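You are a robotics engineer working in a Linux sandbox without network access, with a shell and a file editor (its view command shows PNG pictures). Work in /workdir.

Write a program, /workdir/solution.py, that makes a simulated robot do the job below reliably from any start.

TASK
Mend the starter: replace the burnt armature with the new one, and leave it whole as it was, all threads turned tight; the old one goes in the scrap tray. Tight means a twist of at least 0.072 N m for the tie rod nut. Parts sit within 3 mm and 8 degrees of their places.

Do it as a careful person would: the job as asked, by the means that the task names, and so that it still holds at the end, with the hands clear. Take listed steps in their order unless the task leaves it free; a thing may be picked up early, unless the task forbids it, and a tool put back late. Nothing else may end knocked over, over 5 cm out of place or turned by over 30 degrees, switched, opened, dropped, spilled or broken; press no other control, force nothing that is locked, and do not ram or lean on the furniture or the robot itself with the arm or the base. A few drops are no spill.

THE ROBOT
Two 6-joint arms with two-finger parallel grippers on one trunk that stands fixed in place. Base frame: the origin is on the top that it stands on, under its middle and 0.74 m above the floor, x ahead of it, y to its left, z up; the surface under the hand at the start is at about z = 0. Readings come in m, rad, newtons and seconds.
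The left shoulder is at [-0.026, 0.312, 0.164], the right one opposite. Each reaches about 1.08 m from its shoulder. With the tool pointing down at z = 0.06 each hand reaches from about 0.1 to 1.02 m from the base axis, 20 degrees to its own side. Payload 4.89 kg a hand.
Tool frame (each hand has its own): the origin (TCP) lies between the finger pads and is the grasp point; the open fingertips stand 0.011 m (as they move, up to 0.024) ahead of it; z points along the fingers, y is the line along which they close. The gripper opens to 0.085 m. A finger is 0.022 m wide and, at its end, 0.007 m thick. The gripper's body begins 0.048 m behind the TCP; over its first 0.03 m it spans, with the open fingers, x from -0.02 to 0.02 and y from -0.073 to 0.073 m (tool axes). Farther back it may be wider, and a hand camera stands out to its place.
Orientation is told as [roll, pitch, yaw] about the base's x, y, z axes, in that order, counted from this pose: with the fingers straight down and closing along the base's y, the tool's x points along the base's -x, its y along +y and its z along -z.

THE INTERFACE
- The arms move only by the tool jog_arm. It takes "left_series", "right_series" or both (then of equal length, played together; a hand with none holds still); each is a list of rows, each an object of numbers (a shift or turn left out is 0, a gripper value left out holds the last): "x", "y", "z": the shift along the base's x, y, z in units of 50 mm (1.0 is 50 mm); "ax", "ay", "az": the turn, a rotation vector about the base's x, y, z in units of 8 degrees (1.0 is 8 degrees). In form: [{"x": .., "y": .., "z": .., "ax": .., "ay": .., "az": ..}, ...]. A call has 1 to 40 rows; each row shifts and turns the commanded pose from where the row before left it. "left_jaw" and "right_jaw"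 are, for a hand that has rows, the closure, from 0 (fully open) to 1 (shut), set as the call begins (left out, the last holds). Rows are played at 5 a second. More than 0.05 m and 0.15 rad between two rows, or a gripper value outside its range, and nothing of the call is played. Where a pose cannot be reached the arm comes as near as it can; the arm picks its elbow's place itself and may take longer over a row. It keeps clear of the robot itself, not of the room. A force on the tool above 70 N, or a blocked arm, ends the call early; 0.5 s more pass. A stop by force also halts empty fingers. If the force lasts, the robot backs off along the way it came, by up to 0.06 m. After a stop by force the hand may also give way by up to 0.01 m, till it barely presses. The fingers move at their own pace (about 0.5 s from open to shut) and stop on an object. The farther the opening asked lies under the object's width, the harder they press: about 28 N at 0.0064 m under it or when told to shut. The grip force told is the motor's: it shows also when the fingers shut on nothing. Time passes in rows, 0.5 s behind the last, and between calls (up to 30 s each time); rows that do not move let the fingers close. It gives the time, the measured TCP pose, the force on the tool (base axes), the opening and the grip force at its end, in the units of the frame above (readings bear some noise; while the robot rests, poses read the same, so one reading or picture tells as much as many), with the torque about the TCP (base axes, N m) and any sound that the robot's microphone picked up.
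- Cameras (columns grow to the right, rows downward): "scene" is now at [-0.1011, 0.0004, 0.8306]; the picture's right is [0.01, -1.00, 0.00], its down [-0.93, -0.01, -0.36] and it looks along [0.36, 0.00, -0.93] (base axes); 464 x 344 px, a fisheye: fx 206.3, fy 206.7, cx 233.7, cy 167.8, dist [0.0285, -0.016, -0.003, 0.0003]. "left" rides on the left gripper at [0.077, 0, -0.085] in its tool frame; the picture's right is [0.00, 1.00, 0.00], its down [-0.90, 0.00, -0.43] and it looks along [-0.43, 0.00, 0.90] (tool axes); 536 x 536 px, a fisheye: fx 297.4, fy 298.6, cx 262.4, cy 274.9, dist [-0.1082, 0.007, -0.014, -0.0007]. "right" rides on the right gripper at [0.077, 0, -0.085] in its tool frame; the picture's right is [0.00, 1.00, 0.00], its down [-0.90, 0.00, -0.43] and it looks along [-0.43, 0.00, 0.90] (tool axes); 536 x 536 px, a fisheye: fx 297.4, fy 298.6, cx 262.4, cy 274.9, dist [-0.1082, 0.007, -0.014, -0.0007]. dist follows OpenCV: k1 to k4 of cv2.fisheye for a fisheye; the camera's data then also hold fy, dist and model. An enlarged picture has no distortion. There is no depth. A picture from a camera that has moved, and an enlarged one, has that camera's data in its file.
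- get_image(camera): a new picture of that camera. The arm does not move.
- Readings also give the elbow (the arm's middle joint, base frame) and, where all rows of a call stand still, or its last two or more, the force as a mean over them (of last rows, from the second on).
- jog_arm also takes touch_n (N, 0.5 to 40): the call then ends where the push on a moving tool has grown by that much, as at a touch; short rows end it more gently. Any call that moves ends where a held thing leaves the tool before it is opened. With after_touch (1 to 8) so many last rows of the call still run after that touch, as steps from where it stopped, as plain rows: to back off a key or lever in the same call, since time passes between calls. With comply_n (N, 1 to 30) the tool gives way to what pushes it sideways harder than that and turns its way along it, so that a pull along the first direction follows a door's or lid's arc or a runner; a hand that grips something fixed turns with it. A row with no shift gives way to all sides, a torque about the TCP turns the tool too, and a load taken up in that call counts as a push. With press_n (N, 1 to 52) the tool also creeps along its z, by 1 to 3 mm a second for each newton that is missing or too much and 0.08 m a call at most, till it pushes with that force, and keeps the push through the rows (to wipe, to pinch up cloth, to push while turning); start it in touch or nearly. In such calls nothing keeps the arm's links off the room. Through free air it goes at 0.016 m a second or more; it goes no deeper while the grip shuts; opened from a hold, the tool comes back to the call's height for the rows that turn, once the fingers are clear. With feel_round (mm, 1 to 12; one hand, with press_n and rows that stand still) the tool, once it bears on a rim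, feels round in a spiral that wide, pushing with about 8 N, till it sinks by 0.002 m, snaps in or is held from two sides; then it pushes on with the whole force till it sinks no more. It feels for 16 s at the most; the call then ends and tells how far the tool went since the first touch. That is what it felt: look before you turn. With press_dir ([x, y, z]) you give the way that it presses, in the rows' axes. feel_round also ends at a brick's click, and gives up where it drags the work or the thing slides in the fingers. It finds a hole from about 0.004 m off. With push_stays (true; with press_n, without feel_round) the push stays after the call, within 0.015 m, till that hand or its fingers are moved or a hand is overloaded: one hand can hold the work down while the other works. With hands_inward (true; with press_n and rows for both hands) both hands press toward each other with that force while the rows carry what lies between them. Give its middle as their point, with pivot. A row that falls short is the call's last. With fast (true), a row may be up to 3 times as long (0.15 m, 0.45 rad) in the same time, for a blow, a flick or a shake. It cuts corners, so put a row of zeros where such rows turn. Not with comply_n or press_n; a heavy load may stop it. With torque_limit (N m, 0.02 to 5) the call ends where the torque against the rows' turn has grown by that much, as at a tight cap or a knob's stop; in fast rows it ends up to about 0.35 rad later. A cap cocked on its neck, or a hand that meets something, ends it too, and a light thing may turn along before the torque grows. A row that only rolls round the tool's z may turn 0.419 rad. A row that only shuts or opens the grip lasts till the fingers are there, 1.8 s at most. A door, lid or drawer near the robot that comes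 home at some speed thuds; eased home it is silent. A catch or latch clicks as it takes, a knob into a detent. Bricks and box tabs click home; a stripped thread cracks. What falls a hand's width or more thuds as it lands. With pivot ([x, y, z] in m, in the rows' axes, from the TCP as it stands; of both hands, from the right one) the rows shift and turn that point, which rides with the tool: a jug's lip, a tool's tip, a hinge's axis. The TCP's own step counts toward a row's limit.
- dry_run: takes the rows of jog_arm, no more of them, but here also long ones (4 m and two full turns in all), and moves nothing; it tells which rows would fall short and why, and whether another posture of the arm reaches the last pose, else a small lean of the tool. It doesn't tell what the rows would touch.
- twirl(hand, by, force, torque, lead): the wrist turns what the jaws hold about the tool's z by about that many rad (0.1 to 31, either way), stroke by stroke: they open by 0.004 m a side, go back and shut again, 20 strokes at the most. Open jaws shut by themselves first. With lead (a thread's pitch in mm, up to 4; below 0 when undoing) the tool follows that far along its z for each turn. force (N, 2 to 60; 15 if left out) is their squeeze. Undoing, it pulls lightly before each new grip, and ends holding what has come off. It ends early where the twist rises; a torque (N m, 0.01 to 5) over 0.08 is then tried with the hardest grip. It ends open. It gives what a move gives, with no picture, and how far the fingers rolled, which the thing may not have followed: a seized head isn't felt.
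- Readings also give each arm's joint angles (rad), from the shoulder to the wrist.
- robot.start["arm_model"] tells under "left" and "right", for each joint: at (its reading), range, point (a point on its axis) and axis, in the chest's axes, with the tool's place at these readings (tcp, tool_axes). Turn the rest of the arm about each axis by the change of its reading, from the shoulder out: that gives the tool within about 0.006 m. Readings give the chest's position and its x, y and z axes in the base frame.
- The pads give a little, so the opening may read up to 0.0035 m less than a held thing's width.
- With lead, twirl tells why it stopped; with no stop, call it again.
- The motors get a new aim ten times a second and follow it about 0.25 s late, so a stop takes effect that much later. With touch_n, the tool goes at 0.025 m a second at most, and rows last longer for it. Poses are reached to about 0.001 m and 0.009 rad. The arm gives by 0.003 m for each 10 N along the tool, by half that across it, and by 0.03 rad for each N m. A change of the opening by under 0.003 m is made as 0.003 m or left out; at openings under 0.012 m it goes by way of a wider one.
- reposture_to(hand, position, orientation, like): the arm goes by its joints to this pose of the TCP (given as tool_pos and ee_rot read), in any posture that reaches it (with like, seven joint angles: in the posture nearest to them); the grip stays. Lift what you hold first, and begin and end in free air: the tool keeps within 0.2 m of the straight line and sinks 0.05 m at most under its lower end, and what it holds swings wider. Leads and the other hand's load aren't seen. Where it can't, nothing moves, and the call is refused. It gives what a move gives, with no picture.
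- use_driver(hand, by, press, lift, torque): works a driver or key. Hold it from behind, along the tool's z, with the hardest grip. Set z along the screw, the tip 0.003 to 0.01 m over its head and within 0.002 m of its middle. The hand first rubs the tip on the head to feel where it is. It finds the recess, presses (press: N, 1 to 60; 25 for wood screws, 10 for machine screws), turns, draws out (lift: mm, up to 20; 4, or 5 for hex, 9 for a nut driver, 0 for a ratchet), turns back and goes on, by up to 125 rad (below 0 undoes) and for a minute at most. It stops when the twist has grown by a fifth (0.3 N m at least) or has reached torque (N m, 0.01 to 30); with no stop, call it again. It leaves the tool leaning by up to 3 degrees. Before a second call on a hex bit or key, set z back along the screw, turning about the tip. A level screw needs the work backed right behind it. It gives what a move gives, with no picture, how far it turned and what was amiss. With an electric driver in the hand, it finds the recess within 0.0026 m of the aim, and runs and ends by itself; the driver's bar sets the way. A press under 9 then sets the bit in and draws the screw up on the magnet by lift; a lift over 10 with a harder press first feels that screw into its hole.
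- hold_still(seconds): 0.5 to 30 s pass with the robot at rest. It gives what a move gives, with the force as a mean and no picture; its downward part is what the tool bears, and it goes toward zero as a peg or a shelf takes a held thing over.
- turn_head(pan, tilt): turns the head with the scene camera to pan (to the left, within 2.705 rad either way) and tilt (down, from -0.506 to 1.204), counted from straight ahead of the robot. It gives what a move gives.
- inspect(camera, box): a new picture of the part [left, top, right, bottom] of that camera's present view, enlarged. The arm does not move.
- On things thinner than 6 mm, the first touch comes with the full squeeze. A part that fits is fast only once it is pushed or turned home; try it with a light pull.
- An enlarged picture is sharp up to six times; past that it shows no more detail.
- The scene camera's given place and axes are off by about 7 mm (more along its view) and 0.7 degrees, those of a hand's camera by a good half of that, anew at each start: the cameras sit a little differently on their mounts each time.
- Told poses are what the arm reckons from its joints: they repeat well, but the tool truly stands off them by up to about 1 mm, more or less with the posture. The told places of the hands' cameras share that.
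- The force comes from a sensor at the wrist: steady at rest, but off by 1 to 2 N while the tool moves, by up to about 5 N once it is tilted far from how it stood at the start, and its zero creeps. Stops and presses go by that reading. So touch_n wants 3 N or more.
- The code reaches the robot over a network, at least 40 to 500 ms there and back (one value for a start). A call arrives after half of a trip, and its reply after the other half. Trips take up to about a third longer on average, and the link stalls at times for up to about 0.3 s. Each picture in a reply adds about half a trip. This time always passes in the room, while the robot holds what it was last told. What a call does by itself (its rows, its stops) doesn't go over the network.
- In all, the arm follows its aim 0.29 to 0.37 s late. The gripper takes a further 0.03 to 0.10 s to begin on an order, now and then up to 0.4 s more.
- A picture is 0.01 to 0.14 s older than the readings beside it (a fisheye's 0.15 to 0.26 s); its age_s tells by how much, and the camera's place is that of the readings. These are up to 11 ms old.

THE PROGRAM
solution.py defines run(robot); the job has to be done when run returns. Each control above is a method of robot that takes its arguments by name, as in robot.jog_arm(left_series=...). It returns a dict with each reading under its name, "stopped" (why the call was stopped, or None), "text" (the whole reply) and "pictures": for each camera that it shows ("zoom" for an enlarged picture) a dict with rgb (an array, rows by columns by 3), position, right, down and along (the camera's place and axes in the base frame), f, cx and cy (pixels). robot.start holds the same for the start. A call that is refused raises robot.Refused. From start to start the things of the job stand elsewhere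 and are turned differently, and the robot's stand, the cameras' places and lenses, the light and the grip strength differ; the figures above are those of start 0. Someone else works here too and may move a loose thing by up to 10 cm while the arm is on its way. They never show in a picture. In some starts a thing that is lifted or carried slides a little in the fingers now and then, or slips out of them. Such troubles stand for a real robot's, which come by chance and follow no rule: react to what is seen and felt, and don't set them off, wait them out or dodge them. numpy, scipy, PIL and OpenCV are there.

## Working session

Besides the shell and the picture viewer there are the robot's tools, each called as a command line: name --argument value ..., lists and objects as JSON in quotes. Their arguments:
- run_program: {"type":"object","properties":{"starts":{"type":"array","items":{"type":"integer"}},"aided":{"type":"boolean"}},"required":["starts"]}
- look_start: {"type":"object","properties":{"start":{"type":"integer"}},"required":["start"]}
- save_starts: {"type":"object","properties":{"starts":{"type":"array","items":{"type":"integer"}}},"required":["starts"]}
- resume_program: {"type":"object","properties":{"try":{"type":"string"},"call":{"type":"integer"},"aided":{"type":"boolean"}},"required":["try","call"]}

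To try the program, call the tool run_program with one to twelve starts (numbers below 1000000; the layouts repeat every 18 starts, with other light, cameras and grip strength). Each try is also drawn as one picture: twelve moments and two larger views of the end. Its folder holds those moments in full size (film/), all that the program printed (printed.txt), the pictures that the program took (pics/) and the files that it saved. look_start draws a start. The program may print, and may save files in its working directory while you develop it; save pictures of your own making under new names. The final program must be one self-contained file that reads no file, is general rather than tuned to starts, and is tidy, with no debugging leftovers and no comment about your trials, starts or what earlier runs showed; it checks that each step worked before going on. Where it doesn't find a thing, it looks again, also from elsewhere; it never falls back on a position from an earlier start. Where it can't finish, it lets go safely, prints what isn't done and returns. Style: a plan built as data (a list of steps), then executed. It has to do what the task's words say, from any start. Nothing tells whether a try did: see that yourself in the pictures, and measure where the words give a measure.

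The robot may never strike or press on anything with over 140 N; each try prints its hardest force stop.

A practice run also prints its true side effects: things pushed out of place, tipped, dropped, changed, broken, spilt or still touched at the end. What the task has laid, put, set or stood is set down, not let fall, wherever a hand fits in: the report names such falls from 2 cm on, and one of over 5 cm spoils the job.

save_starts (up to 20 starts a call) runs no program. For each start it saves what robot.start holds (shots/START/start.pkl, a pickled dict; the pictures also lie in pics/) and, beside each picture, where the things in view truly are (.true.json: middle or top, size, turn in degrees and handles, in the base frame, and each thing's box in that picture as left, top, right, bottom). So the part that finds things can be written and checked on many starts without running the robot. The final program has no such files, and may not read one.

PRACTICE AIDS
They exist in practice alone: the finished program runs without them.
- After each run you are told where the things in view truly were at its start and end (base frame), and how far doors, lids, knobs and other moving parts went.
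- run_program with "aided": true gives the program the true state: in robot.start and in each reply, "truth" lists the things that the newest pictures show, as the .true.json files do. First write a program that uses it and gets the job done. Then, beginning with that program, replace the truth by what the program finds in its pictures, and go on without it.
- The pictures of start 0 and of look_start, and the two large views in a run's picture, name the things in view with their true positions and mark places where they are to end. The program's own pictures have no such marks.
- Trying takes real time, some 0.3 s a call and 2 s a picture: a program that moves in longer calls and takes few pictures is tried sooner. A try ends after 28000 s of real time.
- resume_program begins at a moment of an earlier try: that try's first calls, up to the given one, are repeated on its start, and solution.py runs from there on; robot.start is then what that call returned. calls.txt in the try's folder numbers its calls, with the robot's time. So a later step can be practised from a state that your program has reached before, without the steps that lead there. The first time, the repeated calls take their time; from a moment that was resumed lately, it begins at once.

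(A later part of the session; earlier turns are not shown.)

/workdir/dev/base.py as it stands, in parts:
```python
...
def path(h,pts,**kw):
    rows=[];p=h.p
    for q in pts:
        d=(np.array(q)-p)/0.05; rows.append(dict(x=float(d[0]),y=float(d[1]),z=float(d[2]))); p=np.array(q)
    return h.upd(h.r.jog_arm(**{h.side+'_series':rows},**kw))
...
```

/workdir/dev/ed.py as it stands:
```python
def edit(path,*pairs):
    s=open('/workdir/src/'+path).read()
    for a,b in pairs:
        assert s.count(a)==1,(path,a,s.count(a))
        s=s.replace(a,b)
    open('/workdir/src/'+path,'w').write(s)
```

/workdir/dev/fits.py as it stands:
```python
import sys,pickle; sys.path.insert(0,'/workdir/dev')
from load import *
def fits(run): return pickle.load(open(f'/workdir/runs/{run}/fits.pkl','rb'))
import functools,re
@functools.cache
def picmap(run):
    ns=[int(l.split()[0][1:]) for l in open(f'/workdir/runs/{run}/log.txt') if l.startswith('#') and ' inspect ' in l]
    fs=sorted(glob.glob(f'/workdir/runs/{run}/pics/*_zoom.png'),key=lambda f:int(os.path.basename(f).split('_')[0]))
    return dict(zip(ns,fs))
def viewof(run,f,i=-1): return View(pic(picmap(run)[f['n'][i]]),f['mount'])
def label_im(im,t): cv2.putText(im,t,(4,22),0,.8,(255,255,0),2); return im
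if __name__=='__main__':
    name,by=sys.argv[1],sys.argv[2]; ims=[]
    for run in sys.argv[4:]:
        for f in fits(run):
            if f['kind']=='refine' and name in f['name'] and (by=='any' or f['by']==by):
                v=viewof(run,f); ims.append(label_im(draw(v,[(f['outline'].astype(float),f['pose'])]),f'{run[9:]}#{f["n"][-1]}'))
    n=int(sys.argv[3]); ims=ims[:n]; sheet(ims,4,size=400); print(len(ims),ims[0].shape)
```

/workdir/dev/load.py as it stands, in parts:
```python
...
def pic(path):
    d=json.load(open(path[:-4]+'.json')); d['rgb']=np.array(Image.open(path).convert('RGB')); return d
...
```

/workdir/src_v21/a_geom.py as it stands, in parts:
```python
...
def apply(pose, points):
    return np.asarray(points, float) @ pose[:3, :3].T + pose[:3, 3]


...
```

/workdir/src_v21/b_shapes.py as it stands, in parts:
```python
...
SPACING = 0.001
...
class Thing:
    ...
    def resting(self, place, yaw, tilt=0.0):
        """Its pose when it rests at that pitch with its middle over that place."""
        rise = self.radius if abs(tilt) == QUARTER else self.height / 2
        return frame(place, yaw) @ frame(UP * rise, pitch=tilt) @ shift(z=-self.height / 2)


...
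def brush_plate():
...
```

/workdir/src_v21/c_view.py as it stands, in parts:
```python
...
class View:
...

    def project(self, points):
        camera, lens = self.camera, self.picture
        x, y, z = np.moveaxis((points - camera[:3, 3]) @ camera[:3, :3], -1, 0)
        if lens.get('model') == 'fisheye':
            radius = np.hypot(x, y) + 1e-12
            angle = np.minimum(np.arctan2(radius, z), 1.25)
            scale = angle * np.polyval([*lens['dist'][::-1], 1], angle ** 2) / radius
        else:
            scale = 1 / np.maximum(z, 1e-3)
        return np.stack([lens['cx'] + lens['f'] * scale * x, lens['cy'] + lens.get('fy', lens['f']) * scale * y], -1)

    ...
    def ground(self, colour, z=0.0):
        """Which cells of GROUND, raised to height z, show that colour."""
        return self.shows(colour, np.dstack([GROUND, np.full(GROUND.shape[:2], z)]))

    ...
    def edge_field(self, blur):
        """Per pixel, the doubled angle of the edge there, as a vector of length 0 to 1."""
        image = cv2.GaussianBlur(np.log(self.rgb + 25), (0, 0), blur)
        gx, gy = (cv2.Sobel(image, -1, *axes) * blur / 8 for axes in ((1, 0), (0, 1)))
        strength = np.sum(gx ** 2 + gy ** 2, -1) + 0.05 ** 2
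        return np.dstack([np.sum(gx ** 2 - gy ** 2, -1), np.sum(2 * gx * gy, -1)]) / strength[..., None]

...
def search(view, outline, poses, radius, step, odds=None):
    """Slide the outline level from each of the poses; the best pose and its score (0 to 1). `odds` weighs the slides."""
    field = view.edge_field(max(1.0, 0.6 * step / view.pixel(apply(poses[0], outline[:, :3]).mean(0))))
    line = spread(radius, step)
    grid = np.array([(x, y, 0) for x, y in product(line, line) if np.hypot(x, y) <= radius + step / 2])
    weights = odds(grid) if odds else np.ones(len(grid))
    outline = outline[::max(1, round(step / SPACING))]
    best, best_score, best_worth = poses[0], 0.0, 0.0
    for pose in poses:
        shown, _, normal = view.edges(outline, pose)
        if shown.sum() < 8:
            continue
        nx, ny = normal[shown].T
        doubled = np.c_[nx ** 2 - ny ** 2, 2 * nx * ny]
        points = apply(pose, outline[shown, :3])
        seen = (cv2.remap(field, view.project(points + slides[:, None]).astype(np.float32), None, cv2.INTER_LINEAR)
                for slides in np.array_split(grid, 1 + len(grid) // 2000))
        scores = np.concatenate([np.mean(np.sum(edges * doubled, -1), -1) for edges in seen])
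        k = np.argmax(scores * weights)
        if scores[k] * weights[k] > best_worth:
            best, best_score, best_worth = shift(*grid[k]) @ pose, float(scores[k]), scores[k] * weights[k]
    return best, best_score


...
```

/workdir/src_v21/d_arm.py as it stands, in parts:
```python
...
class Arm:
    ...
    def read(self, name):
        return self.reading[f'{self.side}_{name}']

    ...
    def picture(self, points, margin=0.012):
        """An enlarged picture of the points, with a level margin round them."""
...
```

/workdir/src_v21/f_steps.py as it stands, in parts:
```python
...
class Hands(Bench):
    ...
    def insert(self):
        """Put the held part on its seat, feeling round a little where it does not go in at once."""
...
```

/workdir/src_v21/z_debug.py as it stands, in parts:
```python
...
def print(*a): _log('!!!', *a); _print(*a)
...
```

```bash
cd /workdir; for f in $(grep -l -E "end cover \[[^;]* l(7|8|9|10)[0-9]" runs/*/log.txt); do echo == $f; grep -n -E "end cover \[[^;]* l(7|8|9|10)[0-9]" $f | grep -o -E "^[0-9]+|end cover [^;]*" | tr '\n' ' '; echo; done; echo; for f in $(grep -l -E "brush plate \[[^;]* l(7|8|9|10)[0-9]" runs/*/log.txt); do echo == $f; grep -n -E "brush plate \[[^;]* l(7|8|9|10)[0-9]" $f | grep -o -E "^[0-9]+|brush plate [^;]*" | tr '\n' ' ' | cut -c1-400; echo; done; cat dev/o.py
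```

```text
== runs/018_start8/log.txt
320 end cover [0.205, -0.216] y115.0 l109 z0.031 
== runs/019_start13/log.txt
870 end cover [0.3, -0.094] y-142.0 l71 z0.03 872 end cover [0.3, -0.094] y-141.0 l70 z-0.005 
== runs/019_start2/log.txt
916 end cover [0.275, -0.072] y-177.0 l70 z0.03 
== runs/026_start0/log.txt
734 end cover [0.358, 0.001] y8.0 l80 z0.034 736 end cover [0.358, 0.001] y8.0 l79 z-0.003 
== runs/026_start12/log.txt
266 end cover [0.233, -0.016] y-123.0 l100 z0.036 268 end cover [0.233, -0.016] y-123.0 l100 z-0.002 752 end cover [0.175, -0.108] y-138.0 l80 z0.035 754 end cover [0.175, -0.109] y-138.0 l80 z-0.004 
== runs/026_start3/log.txt
273 end cover [0.133, -0.206] y108.0 l101 z0.034 275 end cover [0.133, -0.206] y108.0 l101 z0.002 280 end cover [0.132, -0.206] y108.0 l101 z0.016 282 end cover [0.132, -0.206] y108.0 l101 z0.17 
== runs/026_start5/log.txt
263 end cover [0.286, -0.162] y-61.0 l100 z0.031 265 end cover [0.286, -0.162] y-61.0 l100 z-0.001 586 end cover [0.312, -0.196] y-147.0 l89 z0.031 588 end cover [0.313, -0.196] y-147.0 l89 z-0.002 590 end cover [0.317, -0.19] y-133.0 l90 z-0.006 592 end cover [0.35, -0.156] y-137.0 l90 z-0.021 
== runs/026_start7/log.txt
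269 end cover [0.237, -0.037] y-162.0 l100 z0.034 271 end cover [0.236, -0.037] y-161.0 l100 z-0.002 632 end cover [0.276, -0.022] y168.0 l90 z-0.006 636 end cover [0.278, -0.022] y169.0 l90 z0.008 638 end cover [0.277, -0.023] y169.0 l90 z0.124 640 end cover [0.189, -0.165] y114.0 l90 z0.153 642 end cover [0.189, -0.165] y115.0 l90 z0.153 645 end cover [0.269, -0.062] y127.0 l90 z0.153 647 end cover [0.269, -0.063] y127.0 l90 z0.153 650 end cover [0.138, -0.215] y109.0 l90 z0.154 654 end cover [0.192, -0.091] y118.0 l90 z0.154 658 end cover [0.127, -0.143] y110.0 l90 z0.153 660 end cover [0.127, -0.142] y110.0 l90 z0.153 663 end cover [0.22, -0.015] y126.0 l90 z0.155 665 end cover [0.22, -0.015] y126.0 l90 z0.154 668 end cover [0.284, 0.0] y134.0 l90 z0.153 672 end cover [0.074, -0.181] y104.0 l90 z0.154 674 end cover [0.075, -0.18] y104.0 l90 z0.154 679 end cover [0.075, -0.18] y104.0 l90 z0.169 682 end cover [0.085, -0.233] y146.0 l90 z0.155 684 end cover [0.085, -0.232] y146.0 l90 z0.154 687 end cover [0.083, 0.088] y117.0 l90 z0.154 691 end cover [0.519, 0.062] y155.0 l90 z0.154 695 end cover [0.009, -0.145] y98.0 l90 z0.154 697 end cover [0.01, -0.145] y98.0 l90 z0.154 700 end cover [0.48, -0.003] y147.0 l90 z0.154 704 end cover [0.035, -0.186] y143.0 l90 z0.154 710 end cover [0.035, -0.186] y143.0 l90 z0.169 715 end cover [0.035, -0.186] y143.0 l90 z0.184 720 end cover [0.035, -0.186] y143.0 l90 z0.199 725 end cover [0.035, -0.186] y143.0 l90 z0.214 730 end cover [0.035, -0.186] y143.0 l90 z0.229 735 end cover [0.035, -0.186] y143.0 l90 z0.244 738 end cover [0.248, -0.016] y167.0 l90 z0.191 740 end cover [0.248, -0.015] y167.0 l90 z0.152 742 end cover [0.248, -0.016] y167.0 l90 z0.111 744 end cover [0.248, -0.016] y167.0 l90 z0.072 746 end cover [0.248, -0.016] y167.0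 l90 z0.031 748 end cover [0.248, -0.016] y167.0 l90 z-0.009 751 end cover [0.225, -0.011] y169.0 l90 z-0.021 

== runs/026_start0/log.txt
362 brush plate [0.209, 0.023] y39.0 l105 z0.034 364 brush plate [0.209, 0.022] y39.0 l105 z0.0 595 brush plate [0.17, -0.162] y-17.0 l74 z0.026 597 brush plate [0.17, -0.162] y-17.0 l74 z-0.008 

== runs/026_start13/log.txt
539 brush plate [0.258, 0.02] y-136.0 l105 z0.034 541 brush plate [0.26, 0.011] y-133.0 l105 z0.021 707 brush plate [0.275, 0.032] y-36.0 l75 z0.025 709 brush plate [0.275, 0.032] y-36.0 l75 z-0.009 

== runs/026_start3/log.txt
373 brush plate [0.211, 0.022] y40.0 l105 z0.034 375 brush plate [0.211, 0.022] y40.0 l104 z0.001 750 brush plate [0.294, -0.012] y93.0 l75 z0.025 752 brush plate [0.294, -0.012] y93.0 l75 z-0.011 

# pictures with the fitted outline: size run:n,n ...
import sys; sys.path.insert(0,'/workdir/dev')
from fits import *
ims=[]
for a in sys.argv[3:]:
    run,ns=a.split(':'); F=fits(run)
    for n in ns.split(','):
        raw=n.endswith('r'); n=int(n.rstrip('r')); v=View(pic(picmap(run)[n])); fs=[f for f in F if f['n'][-1]==n and f['outline'] is not None]; items=[]
        if fs and not raw: v.mount=fs[-1]['mount']; items=[(fs[-1]['outline'].astype(float),fs[-1]['pose'])]
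        ims.append(label_im(draw(v,items),f'{run[9:]}#{n}'))
sheet(ims,int(sys.argv[2]),size=int(sys.argv[1]))
```

```bash
cd /workdir; sed -n '583,640p' runs/026_start5/log.txt | cut -c1-170 | grep -v "search" | head -40; echo; sed -n '620,640p' runs/026_start7/log.txt | cut -c1-170; sed -n '748,790p' runs/026_start7/log.txt | cut -c1-170 | grep -v search
```

```text
#428 t1084 grasp<turn_over<stand_up jog_arm series=17,ouch_n=6.0 [307.5 -192.3 94.5 y135.5 l45.0] F[-0.4, -0.1, 1.9] Mz0.06 w0.0575 g29.0
   TRUE end cover [0.317, -0.2] y-48.0 l171 z0.063
#429 t1088 turn_over<stand_up<fit jog_arm series=14 [321.5 -204.7 92.1 y135.5 l55.0] F[0.9, 1.4, -4.6] Mz0.18 w0.0575 g29.2
   TRUE end cover [0.312, -0.196] y-147.0 l89 z0.031
#430 t1095 lower<turn_over<stand_up jog_arm series=40,ouch_n=5.0 [321.8 -204.2 59.4 y135.4 l55.0] F[0.2, 1.5, -2.4] Mz0.16 w0.0575 g29.7 STOP stopped in row 35 (right han
   TRUE end cover [0.313, -0.196] y-147.0 l89 z-0.002
#431 t1097 jaws<release<turn_over<stand_up jog_arm series=3,ht_jaw=0.159 [321.8 -204.2 59.3 y135.4 l55.0] F[1.0, 1.6, -3.0] Mz0.2 w0.0721 g0.2
   TRUE end cover [0.317, -0.19] y-133.0 l90 z-0.006
#432 t1100 release<turn_over<stand_up jog_arm series=13 [321.3 -204.6 182.1 y135.5 l54.9] F[0.8, 1.1, -3.5] Mz0.14 w0.0721 g0.1
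   TRUE end cover [0.35, -0.156] y-137.0 l90 z-0.021
#434 t1106 travel<look<hunt jog_arm series=20 [390.7 -194.8 269.3 y-0.2 l0.3] F[-0.3, 0.2, -0.3] Mz-0.01 w0.0721 g0.1
#435 t1107 picture<look<hunt<find hold_still econds=0.5 [390.7 -194.8 269.3 y-0.1 l0.3] F[-0.5, 0.2, -0.2] Mz-0.01 w0.0721 g0.1
#436 t0 picture<look<hunt<find inspect camera=right,box=[159, 44, 366, 251]
#438 t1111 picture<look<hunt<find hold_still econds=0.5 [390.7 -194.8 269.3 y-0.1 l0.3] F[-0.2, 0.2, -0.3] Mz0.0 w0.0721 g0.1
#439 t0 picture<look<hunt<find inspect camera=right,box=[159, 44, 366, 251]
#441 t1126 travel<look<examine jog_arm series=4 [514.8 -239.6 186.2 y-9.5 l0.4] F[-0.1, 0.5, -0.3] Mz0.0 w0.0721 g0.0
#442 t1127 picture<look<examine<find hold_still econds=0.5 [514.6 -239.6 186.4 y-9.5 l0.2] F[-0.1, 0.4, -0.1] Mz0.0 w0.0721 g0.0
#443 t0 picture<look<examine<find inspect camera=right,box=[193, 74, 333, 214]
   refine end cover [439.6 -228.6 10.0 y-118.2 l0.0]  
#445 t1132 travel<look<hunt jog_arm series=4 [391.8 -193.5 270.3 y0.0 l0.4] F[0.3, 0.3, -0.7] Mz-0.01 w0.0721 g0.1
#446 t1134 picture<look<hunt<find hold_still econds=0.5 [392.1 -193.5 270.1 y0.0 l0.3] F[0.6, 0.3, -0.4] Mz-0.01 w0.0721 g0.1
#447 t0 picture<look<hunt<find inspect camera=right,box=[157, 44, 363, 250]

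#422 t0 picture<sight<turn_over<stand_up inspect camera=left,box=[153, 235, 362, 444]
   search end cover r2 [286.3 -30.0 28.0 y167.7 l180.0] score 0.65 cpu 0.3
   refine end cover [286.0 -30.2 27.0 y167.2 l180.0]  
#424 t1014 line_up<straddle<turn_over jog_arm series=1 [295.1 -32.0 61.4 y-12.7 l45.0] F[-0.7, -1.8, -0.7] Mz-0.2 w0.084 g0.0
#425 t1018 straddle<turn_over<stand_up jog_arm series=12,ouch_n=5 [294.1 -31.3 26.7 y-12.7 l45.0] F[0.0, -2.5, -1.0] Mz-0.22 w0.084 g0.1
#426 t1019 line_up<straddle<turn_over jog_arm series=1 [294.7 -32.9 27.1 y-12.7 l45.0] F[-0.1, -2.2, -0.5] Mz-0.2 w0.084 g0.1
#427 t1020 line_up<straddle<turn_over jog_arm series=1 [294.9 -31.9 25.7 y-12.7 l45.0] F[0.2, -2.6, -0.3] Mz-0.24 w0.084 g0.1
#428 t1021 line_up<straddle<turn_over jog_arm series=1 [294.9 -32.1 26.7 y-12.7 l45.0] F[0.2, -2.9, -0.1] Mz-0.26 w0.084 g0.1
#429 t1022 jaws<grasp<turn_over<stand_up jog_arm series=3,ft_jaw=1.0 [295.0 -32.2 26.9 y-12.8 l45.0] F[-0.2, -2.9, -0.3] Mz-0.26 w0.058 g40.5
#430 t1027 grasp<turn_over<stand_up jog_arm series=17,ouch_n=6.0 [294.3 -32.1 93.1 y-12.8 l45.0] F[-0.6, -2.7, -2.5] Mz-0.28 w0.058 g40.1
   TRUE end cover [0.287, -0.03] y169.0 l176 z0.064
#431 t1030 turn_over<stand_up<fit jog_arm series=14 [277.6 -27.3 94.7 y-13.0 l52.6] F[-0.3, -0.4, -1.3] Mz0.02 w0.0088 g30.5 STOP stopped in row 14 (left hand): the held 
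   TRUE end cover [0.276, -0.022] y168.0 l90 z-0.006
!!! fit: the left arm was stopped: stopped in row 14 (left hand): the held thing left the tool; the commanded pose is now the measured one
#432 t1032 recover hold_still econds=1 [277.6 -27.8 94.6 y-13.0 l52.4] F[0.7, -0.6, -0.8] Mz0.02 w0.0088 g31.2
#433 t1034 recover jog_arm series=4 [277.7 -27.5 109.7 y-12.9 l52.4] F[1.1, -0.2, -0.7] Mz-0.05 w0.0088 g31.4
   TRUE end cover [0.278, -0.022] y169.0 l90 z0.008
#434 t1037 recover jog_arm series=12 [277.4 -27.5 226.1 y-12.9 l52.4] F[0.8, -0.6, -1.2] Mz-0.01 w0.0088 g31.1
   TRUE end cover [0.277, -0.023] y169.0 l90 z0.124
#437 t1040 travel<look<bare_site jog_arm series=10 [200.4 -202.9 231.1 y-65.5 l0.1] F[-0.2, -0.5, -1.6] Mz0.0 w0.0088 g31.4
   TRUE end cover [0.189, -0.165] y114.0 l90 z0.153
   TRUE end cover [0.248, -0.016] y167.0 l90 z-0.009
#532 t1190 lower<put_back<give_up jog_arm series=14,ouch_n=5.0 [294.5 -31.4 25.3 y-12.6 l45.2] F[-0.9, -1.9, -0.1] Mz-0.18 w0.0088 g30.8 STOP stopped in row 4 (left hand)
#533 t1191 jaws<release<put_back<give_up jog_arm series=3,ft_jaw=0.732 [294.5 -31.4 25.2 y-12.6 l45.2] F[0.0, -2.3, -0.6] Mz-0.21 w0.0224 g0.0
   TRUE end cover [0.225, -0.011] y169.0 l90 z-0.021
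#534 t1195 release<put_back<give_up jog_arm series=16 [294.6 -31.7 180.3 y-12.7 l45.1] F[-0.2, -2.5, -1.9] Mz-0.26 w0.0224 g0.0
#535 t1196 use<withdraw<give_up jog_arm series=3 [294.5 -31.5 277.4 y-12.7 l45.0] F[-1.1, -2.5, -1.3] Mz-0.26 w0.0224 g0.1
#536 t1199 use<withdraw<give_up jog_arm series=7 [349.6 150.0 400.3 y0.1 l0.2] F[-0.3, 0.0, -0.6] Mz-0.01 w0.0224 g0.0
!!! Not done: fit end cover; run_down first nut; withdraw
```

```bash
cd /workdir; grep -E "inspect" runs/026_start5/log.txt | awk -F'[# ]' '$2>430' | cut -c1-90 | head -14; python3 dev/o.py 500 3 026_start5:436r,439r,443r 027_start70:243r,246r,262r
```

```text
#436 t0 picture<look<hunt<find inspect camera=right,box=[159, 44, 366, 251]
#439 t0 picture<look<hunt<find inspect camera=right,box=[159, 44, 366, 251]
#443 t0 picture<look<examine<find inspect camera=right,box=[193, 74, 333, 214]
#447 t0 picture<look<hunt<find inspect camera=right,box=[157, 44, 363, 250]
#451 t0 picture<look<examine<find inspect camera=right,box=[194, 76, 331, 213]
#455 t0 picture<look<hunt<find inspect camera=right,box=[159, 45, 365, 251]
#459 t0 picture<look<examine<find inspect camera=right,box=[193, 76, 331, 214]
#463 t0 picture<look<hunt<find inspect camera=right,box=[161, 47, 361, 247]
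#467 t0 picture<look<examine<find inspect camera=right,box=[193, 73, 333, 213]
#471 t0 picture<look<hunt<find inspect camera=right,box=[162, 49, 362, 249]
#475 t0 picture<look<hunt<find inspect camera=right,box=[158, 46, 364, 252]
#479 t0 picture<look<examine<find inspect camera=right,box=[192, 72, 334, 214]
#483 t0 picture<look<examine<find inspect camera=right,box=[140, 28, 381, 269]
#487 t0 picture<look<examine<find inspect camera=right,box=[180, 60, 345, 225]
```

View /tmp/m.png

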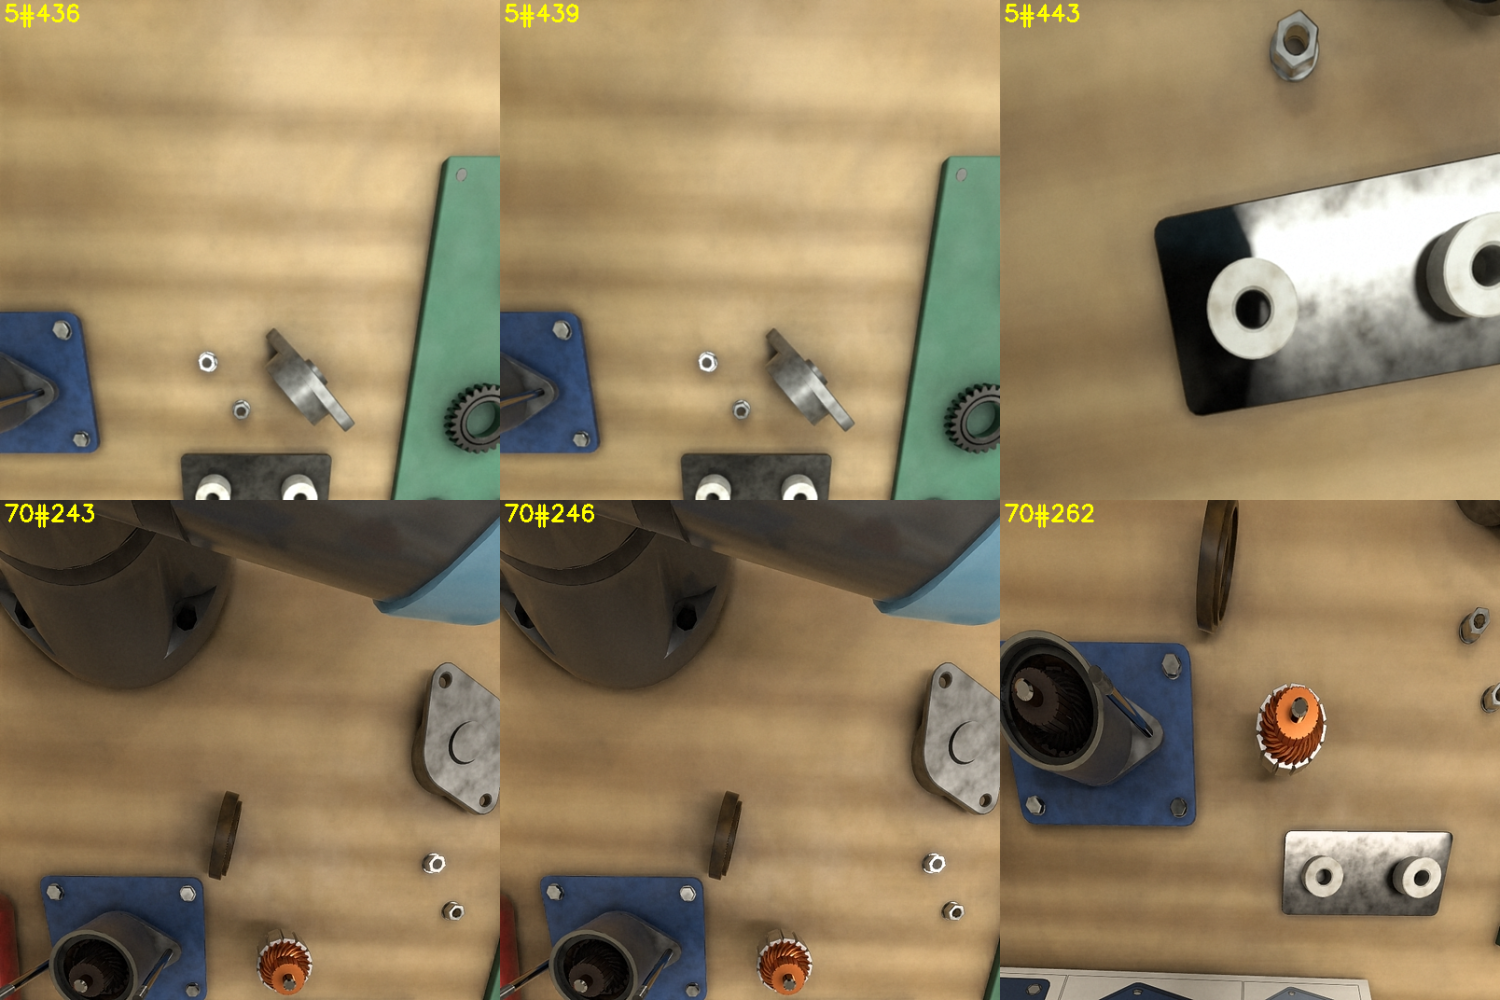

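```bash
cd /workdir; python3 - <<'E'
import sys; sys.path.insert(0,'/workdir/dev')
from ed import edit
edit('c_view.py',
('''    def project(self, points):
        camera, lens = self.camera, self.picture
        x, y, z = np.moveaxis((points - camera[:3, 3]) @ camera[:3, :3], -1, 0)
        if lens''','''    def project(self, points):
        camera = self.camera
        return self.through_lens(*np.moveaxis((points - camera[:3, 3]) @ camera[:3, :3], -1, 0))

    def through_lens(self, x, y, z):
        """Where points that are given in the camera's frame lie in the picture."""
        lens = self.picture
        if lens'''),
('''    outline = outline[::max(1, round(step / SPACING))]
''','''    outline, lens = outline[::max(1, round(step / SPACING))], inv(view.camera)
    batches = np.array_split(np.float32(lens[:3, :3] @ grid.T)[..., None], 1 + len(grid) // 200, axis=1)
'''),
('''        doubled = np.c_[nx ** 2 - ny ** 2, 2 * nx * ny]
        points = apply(pose, outline[shown, :3])
        seen = (cv2.remap(field, view.project(points + slides[:, None]).astype(np.float32), None, cv2.INTER_LINEAR)
                for slides in np.array_split(grid, 1 + len(grid) // 2000))
        scores = np.concatenate([np.mean(np.sum(edges * doubled, -1), -1) for edges in seen])
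''','''        doubled = np.float32(np.c_[nx ** 2 - ny ** 2, 2 * nx * ny] / len(nx))
        points = np.float32(apply(lens @ pose, outline[shown, :3]).T[:, None])
        seen = (cv2.remap(field, np.float32(view.through_lens(*points + slides)), None, cv2.INTER_LINEAR) for slides in batches)
        scores = np.concatenate([np.einsum('spk,pk->s', edges, doubled) for edges in seen])
'''))
E
cat > /tmp/sp.py <<'E'
import sys,time; sys.path.insert(0,'/workdir/dev')
from fits import *
old={}
exec(compile(''.join(open(f).read() for f in sorted(glob.glob('/workdir/src_v21/[a-y]_*.py'))),'old','exec'),old)
run='027_start70'; F=fits(run); f=[f for f in F if f['n'][-1]==243][0]
p=pic(picmap(run)[243]); print({k:type(v) for k,v in p.items()}, p['rgb'].shape)
ring=brush_plate()
st=[ring.resting((.25,-.33),y) for y in np.linspace(0,1.57,16)]
for name,S,V in (('old',old['search'],old['View']),('new',search,View)):
    v=V(p,f['mount']); t=time.process_time(); r=S(v,ring.outline,st,.07,.0014); print(name,time.process_time()-t,r[0][:3,3],r[1])
t=time.process_time(); r=search(v,ring.outline,st[::2],.07,.002); print(time.process_time()-t,r[0][:3,3],r[1])
t=time.process_time(); v.edge_field(1.5); print('field',time.process_time()-t)
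t=time.process_time(); v.ground('wood'); print('ground',time.process_time()-t)
t=time.process_time(); v.ground('wood'); print('ground',time.process_time()-t)
E
python3 /tmp/sp.py
```

```text
{'position': <class 'list'>, 'right': <class 'list'>, 'down': <class 'list'>, 'along': <class 'list'>, 'f': <class 'float'>, 'cx': <class 'float'>, 'cy': <class 'float'>, 'age_s': <class 'float'>, 'rgb': <class 'numpy.ndarray'>} (536, 536, 3)
old 5.8249068600000005 [ 0.28 -0.39  0.  ] 0.22395776798278014
new 0.8444329010000002 [ 0.28 -0.39  0.  ] 0.22374603637636778
0.12483061799999984 [ 0.27 -0.39  0.  ] 0.229087647179953
field 0.02354553899999967
ground 0.028379901000000096
ground 0.0032577519999996696
```

```bash
cd /workdir; grep -n -E "===|!!!|HOLD|DRY|release|TRUE.*brush" runs/027_start65/log.txt | sed -n '/fit .*brush/,$p' | grep -v "TRUE" | cut -c1-175 | head -70
```

```text
367:=== STEP fit ['brush plate']
398:   DRY bare_site left hand would fall short: row 21, 22, 23, 24, 25, 26, 27, 28, 29, 30 (row 21: the arm would meet the other arm; short by 0.01 m 
399:   DRY bare_site left hand would fall short: row 20 (row 20: the arm would meet the robot's body; short by 0.009 m and 0.0 rad; another posture of 
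400:   DRY bare_site left hand would fall short: row 16, 17, 18, 19, 20, 21, 22, 23, 24, 25, 26, 27 (row 16: the arm would meet the other arm; short by
401:   DRY bare_site left hand would fall short: row 23, 24, 25, 26, 27, 28, 29, 30, 31 (row 23: the arm would meet the other arm; short by 0.01 m and 
402:   DRY bare_site left hand would fall short: row 23 (row 23: the arm would meet the robot's body; short by 0.01 m and 0.0 rad; another posture of t
403:   DRY bare_site left hand would fall short: row 25, 26, 27, 28, 29, 30, 31, 32, 33, 34, 35 (row 25: the arm would meet the other arm; short by 0.0
413:   HOLD [-0.2 0.0 -12.8 y150.0 l180.0] -> [-1.2 0.9 -12.7 y136.2 l177.6]
420:#367 t1016 jaws<release<put_down<stand_up jog_arm series=3,ft_jaw=0.178 [166.7 -237.4 24.9 y-145.4 l2.5] F[0.3, 0.2, 0.3] Mz-0.01 w0.0703 g0.1
421:#368 t1020 release<put_down<stand_up jog_arm series=16 [166.5 -236.8 181.9 y-145.4 l2.5] F[0.5, 0.1, -0.8] Mz-0.03 w0.0703 g0.0
432:   DRY choose left hand would fall short: row 11, 12, 13, 14, 15, 16, 17, 18, 19, 20, 21, 22, 23, 24, 25 (row 11: the arm would meet the other a
451:!!! fit: the brush plate has slipped
510:   DRY bare_site left hand would fall short: row 20, 21, 22, 23, 24, 25, 26, 27, 28, 29, 30, 31 (row 20: the arm would meet the other arm; short by
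511:   DRY bare_site left hand would fall short: row 25 (row 25: the arm would meet the robot's body; short by 0.012 m and 0.0 rad; another posture of 
512:   DRY bare_site left hand would fall short: row 20, 21, 22, 23, 24, 25, 26, 27, 28 (row 20: the arm would meet the other arm; short by 0.011 m and
513:   DRY bare_site left hand would fall short: row 28 (row 28: the arm would meet the robot's body; short by 0.014 m and 0.0 rad; another posture of 
514:   DRY bare_site left hand would fall short: row 20, 21, 22, 23, 24, 25, 26, 27, 28, 29, 30, 31, 32 (row 20: the arm would meet the other arm; shor
527:#454 t1194 jaws<release<put_down<stand_up jog_arm series=3,ft_jaw=0.172 [191.9 -262.3 24.7 y-113.1 l0.3] F[0.5, 0.1, 0.6] Mz0.0 w0.0703 g0.0
528:#455 t1198 release<put_down<stand_up jog_arm series=16 [191.7 -262.1 181.5 y-113.1 l0.3] F[0.5, 0.1, -0.3] Mz-0.02 w0.0703 g0.0
560:   DRY bare_site left hand would fall short: row 23, 24, 25 (row 23: the arm would meet the other arm; short by 0.007 m and 0.157 rad; another post
570:   HOLD [0.2 0.0 -12.2 y0.2 l179.8] -> [-1.3 0.8 -12.4 y-16.9 l174.1]
572:!!! fit: the left arm was stopped: stopped in row 3 (left hand): the held thing left the tool; the commanded pose is now the measured one
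612:   DRY choose left hand would fall short: row 11, 12, 13, 14, 15, 16, 17, 18, 19, 20, 21, 22, 23, 24, 25, 26, 27, 28, 29, 30, 31 (row 11: the ar
631:   DRY bare_site left hand would fall short: row 16, 17, 18, 19, 20, 21, 22, 23, 24, 25, 26, 27 (row 16: the arm would meet the other arm; short by
632:   DRY bare_site left hand would fall short: row 25, 26, 27, 28, 29, 30, 31, 32, 33, 34, 35 (row 25: the arm would meet the other arm; short by 0.0
637:!!! fit: the left arm was stopped: stopped in row 11 (left hand): the held thing left the tool; the commanded pose is now the measured one
696:   DRY bare_site left hand would fall short: row 14, 15, 16, 17, 18, 19, 20, 21, 22, 23, 24, 25 (row 14: the arm would meet the other arm; short by
697:   DRY bare_site left hand would fall short: row 24, 25, 26, 27, 28, 29, 30, 31, 32, 33, 34 (row 24: the arm would meet the other arm; short by 0.0
707:   HOLD [0.3 0.0 -12.4 y-0.1 l179.8] -> [1.9 0.6 -14.2 y-16.8 l178.8]
712:#602 t1527 jaws<release<put_down<stand_up jog_arm series=3,ft_jaw=0.172 [169.6 -236.9 24.3 y-142.3 l1.0] F[0.3, -0.4, 0.3] Mz0.0 w0.0703 g0.0
713:#603 t1531 release<put_down<stand_up jog_arm series=16 [169.5 -236.3 181.5 y-142.3 l1.1] F[0.4, 0.4, 0.0] Mz-0.01 w0.0703 g0.2
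740:   DRY bare_site left hand would fall short: row 24, 25, 26, 27, 28, 29, 30, 31 (row 24: the arm would meet the other arm; short by 0.006 m and 0.1
741:   DRY bare_site left hand would fall short: row 21 (row 21: the arm would meet the robot's body; short by 0.005 m and 0.0 rad; another posture of 
742:   DRY bare_site left hand would fall short: row 19 (row 19: the arm would meet the robot's body; short by 0.007 m and 0.0 rad; another posture of 
743:   DRY bare_site left hand would fall short: row 25, 26, 27, 28, 29, 30, 31, 32 (row 25: the arm would meet the other arm; short by 0.008 m and 0.2
744:   DRY bare_site left hand would fall short: row 25, 26, 27, 28, 29, 30 (row 25: the arm would meet the other arm; short by 0.008 m and 0.175 rad; 
754:   HOLD [0.0 0.0 -12.9 y-0.2 l180.0] -> [0.3 0.5 -14.0 y-11.7 l179.4]
760:#645 t1631 jaws<release<put_down<stand_up jog_arm series=3,ft_jaw=0.178 [215.5 -250.4 24.9 y-99.3 l0.6] F[0.3, 0.3, 0.4] Mz0.01 w0.0701 g0.1
761:#646 t1635 release<put_down<stand_up jog_arm series=16 [215.4 -249.7 181.9 y-99.3 l0.6] F[0.2, 0.2, 0.2] Mz-0.03 w0.0701 g0.1
771:   DRY choose left hand would fall short: row 12, 13, 14, 15, 16, 17, 18, 19, 20, 21 (row 12: the arm would meet the other arm; short by 0.006 m
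795:   DRY bare_site left hand would fall short: row 23, 24, 25, 26, 27 (row 23: the arm would meet the robot's body; short by 0.027 m and 0.0 rad; ano
796:   DRY bare_site left hand would fall short: row 35 (row 35: the arm would meet the robot's body; short by 0.029 m and 0.035 rad; no clear posture 
806:   HOLD [0.2 0.0 -12.9 y0.2 l179.6] -> [0.1 -0.5 -14.1 y-14.6 l178.0]
810:#690 t1737 jaws<release<put_down<stand_up jog_arm series=3,ft_jaw=0.166 [251.9 -130.5 25.0 y2.3 l2.5] F[0.9, 0.2, 1.2] Mz-0.01 w0.0708 g0.0
811:#691 t1742 release<put_down<stand_up jog_arm series=16 [251.5 -129.6 181.1 y2.3 l2.5] F[1.2, -0.2, 0.2] Mz-0.02 w0.0708 g0.1
822:   DRY choose left hand would fall short: row 16, 17, 18, 19 (row 16: the arm would meet the robot's body; short by 0.014 m and 0.0 rad; another
842:!!! fit: the brush plate has slipped
876:   DRY choose left hand would fall short: row 15, 16, 17, 18, 19, 20 (row 15: the arm would meet the robot's body; short by 0.044 m and 0.0 rad;
896:   DRY bare_site left hand would fall short: row 16, 17, 18, 19, 20, 21, 22, 23, 24, 25, 26, 27 (row 16: the arm would meet the other arm; short by
897:   DRY bare_site left hand would fall short: row 21, 22, 23, 24, 25, 26, 27, 28, 29, 30, 31, 32 (row 21: the arm would meet the other arm; short by
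898:   DRY bare_site left hand would fall short: row 25 (row 25: the arm would meet the robot's body; short by 0.012 m and 0.0 rad; another posture of 
899:   DRY bare_site left hand would fall short: row 21, 22, 23, 24, 25, 26, 27, 28, 29, 30, 31 (row 21: the arm would meet the other arm; short by 0.0
912:#773 t1901 jaws<release<put_down<stand_up jog_arm series=3,ft_jaw=0.181 [168.2 -237.8 24.8 y-159.3 l0.2] F[0.8, 0.1, 0.8] Mz-0.03 w0.0701 g0.1
913:#774 t1906 release<put_down<stand_up jog_arm series=16 [168.3 -237.9 181.8 y-159.3 l0.3] F[0.7, 0.2, -0.1] Mz-0.04 w0.0701 g0.0
934:!!! fit: the brush plate is no longer there
968:   DRY choose left hand would fall short: row 17, 18, 19, 20 (row 17: the arm would meet the other arm; short by 0.017 m and 0.0 rad; another po
975:   DRY choose left hand would fall short: row 17, 18, 19, 20, 21, 22, 23, 24, 25, 26 (row 17: the arm would meet the other arm; short by 0.001 m
976:   DRY choose left hand would fall short: row 18, 19, 20, 21, 22, 23, 24, 25, 26, 27, 28, 29 (row 18: the arm would meet the other arm; short by
977:   DRY choose left hand would fall short: row 31, 32 (row 31: the arm would meet the robot's body; short by 0.001 m and 0.122 rad; no clear post
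1000:   DRY bare_site left hand would fall short: row 21, 22, 23, 24, 25, 26, 27, 28, 29, 30, 31, 32 (row 21: the arm would meet the other arm; short by
1001:   DRY bare_site left hand would fall short: row 18, 19, 20, 21, 22, 23, 24, 25, 26, 27, 28 (row 18: the arm would meet the other arm; short by 0.0
1011:   HOLD [-0.3 0.0 -13.0 y179.8 l180.0] -> [0.4 0.8 -14.2 y-163.1 l179.2]
1016:#856 t2069 jaws<release<put_down<stand_up jog_arm series=3,ft_jaw=0.178 [167.9 -237.5 25.0 y-176.3 l0.7] F[0.9, 0.6, 1.1] Mz-0.01 w0.0701 g0.0
1017:#857 t2073 release<put_down<stand_up jog_arm series=16 [168.0 -237.0 180.8 y-176.3 l0.7] F[0.7, 0.4, -0.1] Mz-0.03 w0.0701 g0.1
1046:   DRY bare_site left hand would fall short: row 21, 22, 23, 24, 25, 26, 27, 28, 29, 30, 31, 32 (row 21: the arm would meet the other arm; short by
1047:   DRY bare_site left hand would fall short: row 23 (row 23: the arm would meet the robot's body; short by 0.011 m and 0.0 rad; another posture of 
1048:   DRY bare_site left hand would fall short: row 19, 20, 21, 22, 23, 24, 25, 26, 27 (row 19: the arm would meet the other arm; short by 0.01 m and 
1049:   DRY bare_site left hand would fall short: row 25 (row 25: the arm would meet the robot's body; short by 0.01 m and 0.0 rad; another posture of t
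1050:   DRY bare_site left hand would fall short: row 21, 22, 23, 24, 25, 26, 27, 28, 29, 30, 31, 32, 33 (row 21: the arm would meet the other arm; shor
1060:   HOLD [0.3 0.0 -12.7 y0.2 l179.8] -> [2.1 0.6 -13.8 y-17.0 l179.4]
```

```bash
cd /workdir; grep -n "period" src/*.py | cut -c1-170; cat dev/mock.py | head -150
```

```text
src/a_geom.py:74:def wrap(angle, period=FULL):
src/a_geom.py:75:    return (angle + period / 2) % period - period / 2
src/b_shapes.py:65:    period: float               # the turn that brings it onto itself; 0 if it is round
src/b_shapes.py:108:        return (0, 0.002, 0.002, 0.05, 0, 0) if self.lying else (0.002, 0.002, 0, 0, 0, 0.05 * bool(self.period))
src/b_shapes.py:149:        any_way = not self.period or (self.tilt and self.period == QUARTER)     # round, or round underneath
src/b_shapes.py:150:        return np.arange(0, FULL - 0.01, FULL / 12 if any_way else self.period)
src/e_job.py:181:        elif thing.period:
src/e_job.py:182:            count = 2 + int(thing.period * thing.radius / step / 1.5)
src/e_job.py:183:            yaws = yaw_of(thing.pose) + np.linspace(-0.5, 0.5, count) * thing.period
src/e_job.py:211:            turns = spread(turn, 0.001 / thing.radius) if thing.period else [yaw_of(self.arm.pose) - yaw_of(pose)]
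src/f_steps.py:20:        askew = part.period >= QUARTER and abs(grip[:3, 1] @ part.pose[:3, 1]) < 0.9
src/f_steps.py:38:        turn = part.period / 2 if part.threaded and not part.lying else 0.06
src/f_steps.py:94:        yaw = yaw - part.period * round(wrap(yaw, HALF) / part.period) if part.period >= QUARTER else 0
src/f_steps.py:129:        turn = 0.3 if part.period >= QUARTER else 0.0
src/f_steps.py:285:        goal = self.best(ways, f'put the {part.name} on', enough=ROOM / 2 if part.period >= QUARTER else np.inf)[0]
src/g_plan.py:78:        if part.period >= QUARTER:
import sys,pickle,time; sys.path.insert(0,'/workdir/dev')
import load as L
from load import *
def things(k):
    T={}
    for f in glob.glob(f'/workdir/shots/{k}/pics/*.true.json'):
        for t in json.load(open(f))['things']: T.setdefault(t['name'],t)
    return T
class Mock:
    class Refused(Exception): pass
    def __init__(s,k,moveA=(0,0),moveT=(0,0)):
        s.start=pickle.load(open(f'/workdir/shots/{k}/start.pkl','rb')); s.r=dict(s.start); s.t=0; s.k=k
        T=things(k); s.T=T; S=SS[k]
        s.S=frame(S,-QUARTER)
        t=T.get('scrap tray'); s.tray=frame(np.add(t['centre'][:2],moveT),np.radians(t['yaw'])) if t else frame((S[0]+.05,S[1]-.18),QUARTER)
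        a=T.get('new armature'); s.miss=[n for n in('scrap tray','new armature','starter motor leaflet') if n not in T]
        if a is None: a=dict(centre=[S[0]-.1,S[1]+.05,.054],tilt=0)
        c=np.add(a['centre'],(*moveA,0))
        s.A=frame((*c[:2],c[2]-.054)) if a['tilt']<45 else frame(c,HALF,QUARTER)@shift(z=-.054)
        s.pose={sd:frame(s.start[sd+'_tool_pos']) for sd in('left','right')}; s.log=[]; s.target=nut('x',0)
    def reply(s,st=None):
        for sd,p in s.pose.items():
            s.r[sd+'_tool_pos']=p[:3,3].copy(); s.r[sd+'_ee_rot']=Rotation.from_matrix(p[:3,:3]).as_euler('xyz')
        s.r['stopped']=st; s.t+=.8; return dict(s.r)
    def jog_arm(s,touch_n=None,**k):
        sd='left' if 'left_series' in k else 'right'; j=s.job; rows=k[sd+'_series']; assert 1<=len(rows)<=40
        if sd+'_jaw' in k:
            w=(1-k[sd+'_jaw'])*.085; assert 0<=k[sd+'_jaw']<=1
            if w<s.target.span and not any(rows): s.r[sd+'_grip_width']=s.target.span; s.r[sd+'_gripper_force']=28
            else: s.r[sd+'_grip_width']=w; s.r[sd+'_gripper_force']=0; s.r[sd+'_moment']=[0,0,0]
        for r in rows:
            d=np.array([r.get(a,0) for a in 'xyz'])*.05; w=np.array([r.get('a'+a,0) for a in 'xyz'])*np.radians(8)
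            assert norm(d)<=.05 and norm(w)<=.15,(d,w)
            p=s.pose[sd].copy(); p[:3,3]+=d; p[:3,:3]=Rotation.from_rotvec(w).as_matrix()@p[:3,:3]; s.t+=max(.2,norm(d)/.025 if touch_n else 0)
            if w[2]<-.05 and s.r[sd+'_gripper_force']>5: s.r[sd+'_moment']=[0,0,s.r[sd+'_moment'][2]+.03]
            if touch_n and touch_n<15 and j.held and d[2]<0:
                f=p@j.hold; h=j.held
                if lean_of(f)>.4 and s.step[0]=='scrap' and not h.tilt: f=p@shift(z=-PAD); f=frame(f[:3,3]-(0,0,.086))
                elif lean_of(f)>.4 or h.tilt: q=replace(h,pose=f); f=frame((*q.middle[:2],min(q.level,apply(p,[[.011,0,-TIPS],[-.011,0,-TIPS]])[:,2].min())))
                sup=h.seat[2,3]+.0065*h.threaded if apart(f,j.starter.pose@h.seat)<.004 else 0.004 if apart(f,s.tray)<.08 else 0
                if f[2,3]<sup: return s.reply('touch')
            s.pose[sd]=p
            arm=[a for a in j.arms if a.side==sd][0]
            if j.wall is not None and j.leaflets is not None and p[2,3]<.39:
                g=j.gap(arm,p,j.posts(),p[:3,3]-.02*p[:3,2])
                if g<0.002: s.log.append((s.step,sd,round(g,3),p[:3,3].round(3)))
        return s.reply()
    def dry_run(s,**k):
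        rows=list(k.values())[0]; assert len(rows)<=40,len(rows)
        assert sum(norm([r[a] for a in 'xyz']) for r in rows)*.05<4 and sum(norm([r['a'+a] for a in 'xyz']) for r in rows)*8<720
        s.t+=.3; return {'text':'ok'}
    def hold_still(s,seconds): s.t+=seconds-.5; return s.reply()
    def turn_head(s,**k): return s.reply()
    def twirl(s,hand,by,**k):
        s.t+=200
        if by<0: s.r[hand+'_grip_width']=.012; s.r[hand+'_gripper_force']=20
        return s.reply('x')
    def get_image(s,camera): return {'pictures':{'scene':s.start['pictures']['scene']}}
    def inspect(s,camera,box):
        assert 0<=box[0]<box[2]<=535 and 0<=box[1]<box[3]<=535,box
        return {'pictures':{'zoom':s.start['pictures'][camera]}}
G0=View.ground; SH0=View.shows
def rect(c,size,yaw): return np.all(abs((GROUND-c[:2])@frame(yaw=np.radians(yaw))[:2,:2])<np.array(size[:2])/2,-1)
def trial(k,upset=None,seed=0,**kw):
    rng=np.random.default_rng(seed*100+k)
    m=Mock(k,**kw); j=m.job=Job(m); S=SS[k]; m.r['left_moment']=m.r['right_moment']=[0,0,0]; true={'new armature':m.A}
    def search(view,outline,poses,*a):
        if outline is j.starter.outline: return m.S@frame(yaw=HALF),.6
        if outline is j.tray.outline: return m.tray,.6
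        p=[p for p in j.parts.values() if p.outline is outline or p.profile is outline][0]; m.target=p
        if p.place=='starter': return j.starter.pose@p.seat,.6
        return true[p.name],.6
    def patch(v,c,z,al): return {'blue':m.S[:2,3],'red':m.tray[:2,3],'copper':apply(true['new armature'],UP*.054)[:2] if j.parts['new armature'].place=='loose' else None}[c]
    lf=m.T.get('starter motor leaflet') or dict(centre=[S[0]+.29,S[1]-.03,0],size=[.42,.193],yaw=90)
    ov=[f for f in sorted(glob.glob('/workdir/runs/*/pics/007_zoom.png')) if int(f.split('/')[3].split('start')[1])%18==k and int(f.split('/')[3][:3]) in (10,12,*range(16,999))][::-1]
    def ground(v,c,z=0):
        if ov and c in('wood','pale'): return G0(View(pic(ov[0])),c) if m.step==('survey',) else np.ones(GROUND.shape[:2],bool)
        leaf=rect(lf['centre'],lf['size'],lf['yaw'])
        if c=='pale': return leaf
        if c=='red': return leaf&False
        return ~(leaf|rect(m.tray[:3,3],(.17,.15),np.degrees(yaw_of(m.tray)))|rect(m.S[:3,3],(.128,.104),90)|rect(m.S[:3,3]+(.04,-.05,0),(.12,.1),90)|rect(m.S[:3,3]+(.085,.195,0),(.128,.062),90)|(GROUND[...,1]>S[1]+.31)|(GROUND[...,1]<S[1]-.33)|(norm(GROUND-(.06,-.42),axis=-1)<.13)|(GROUND[...,0]<.06))
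    L.search=search; L.refine=lambda v,o,p,*a,**k:p; View.patch=patch; View.ground=ground
    View.shows=lambda v,c,pts: SH0(v,c,pts) if pts.shape[:2]==GROUND.shape[:2] else np.full(pts.shape[:2],c=='wood')
    g=j.choose
    def choose(p,w): m.target=p; r=g(p,w); m.leans.append(round(np.degrees(lean_of(r[0])))); return r
    j.choose=choose; m.leans=[]; j.check_hold=lambda:None; j.starter_has_moved=lambda:False; m.ev=[]
    rel=j.release
    def release(pl):
        p=j.held; f=j.arm.pose@j.hold; t=p.tilt; rel(pl)
        if p.period>=QUARTER and p.lying: p.pose=p.resting(p.middle[:2],yaw_of(p.pose))
        if p.lying and p.tilt<0: p.pose=p.resting(p.middle[:2],yaw_of(p.pose)+HALF,QUARTER)
        true[p.name]=p.pose
        if t: m.ev.append(p.name[:3]+('T' if abs(t)!=abs(p.tilt) else 'M')+j.arm.side[0])
    j.release=release
    bst=j.best
    def best(ways,what,*a,**k):
        w=bst(ways,what,*a,**k)
        if 'tray' in what: m.trayinfo='tray room %.1f lean %.0f-%.0f'%(1e3*j.room(w,j.posts()),np.degrees(lean_of(w[0])),np.degrees(lean_of(w[-1])))
        return w
    j.best=best; m.trayinfo=''
    def calibrate(): j.arm.mount=np.zeros(6); j.starter.lost=False; j.look(j.starter.points,.06,level=.27)
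    j.calibrate=calibrate
    t0=time.time(); ok=True; spots=[]
    for step,*names in PLAN:
        m.step=(step,*names)
        if upset and step in('fit','run_down') and not (names[0]=='new armature' and m.A[2,3]>.003):
            p=j.parts[names[0]]; q=replace(p,pose=true[p.name]); true[p.name]=p.resting(q.middle[:2]+rng.normal(0,.005,2),rng.uniform(-3,3),p.tilts[-1]); p.lost=True
        if not j.carry_out(step,[j.parts[n] for n in names]): ok=False; break
        if step=='remove': spots.append(tuple((j.parts[names[0]].pose[:2,3]-S).round(2).tolist()))
    worst={}
    for st,sd,gg,p in m.log:
        if st not in worst or gg<worst[st][1]: worst[st]=(sd,gg,p)
    print(k,'OK' if ok else f'FAIL {m.step}',j.worker.side,'real' if ov else 'synth','sim %.0f cpu %.0f'%(m.t,time.time()-t0),'lean',max(m.leans,default=0),m.trayinfo,' '.join(m.ev) if upset else spots,m.miss or '',worst or '',flush=True)
if __name__=='__main__':
    for k in (map(int,sys.argv[1:]) if sys.argv[1:] else range(18)): trial(k,os.environ.get('UPSET'),int(os.environ.get('UPSET',0)))
```

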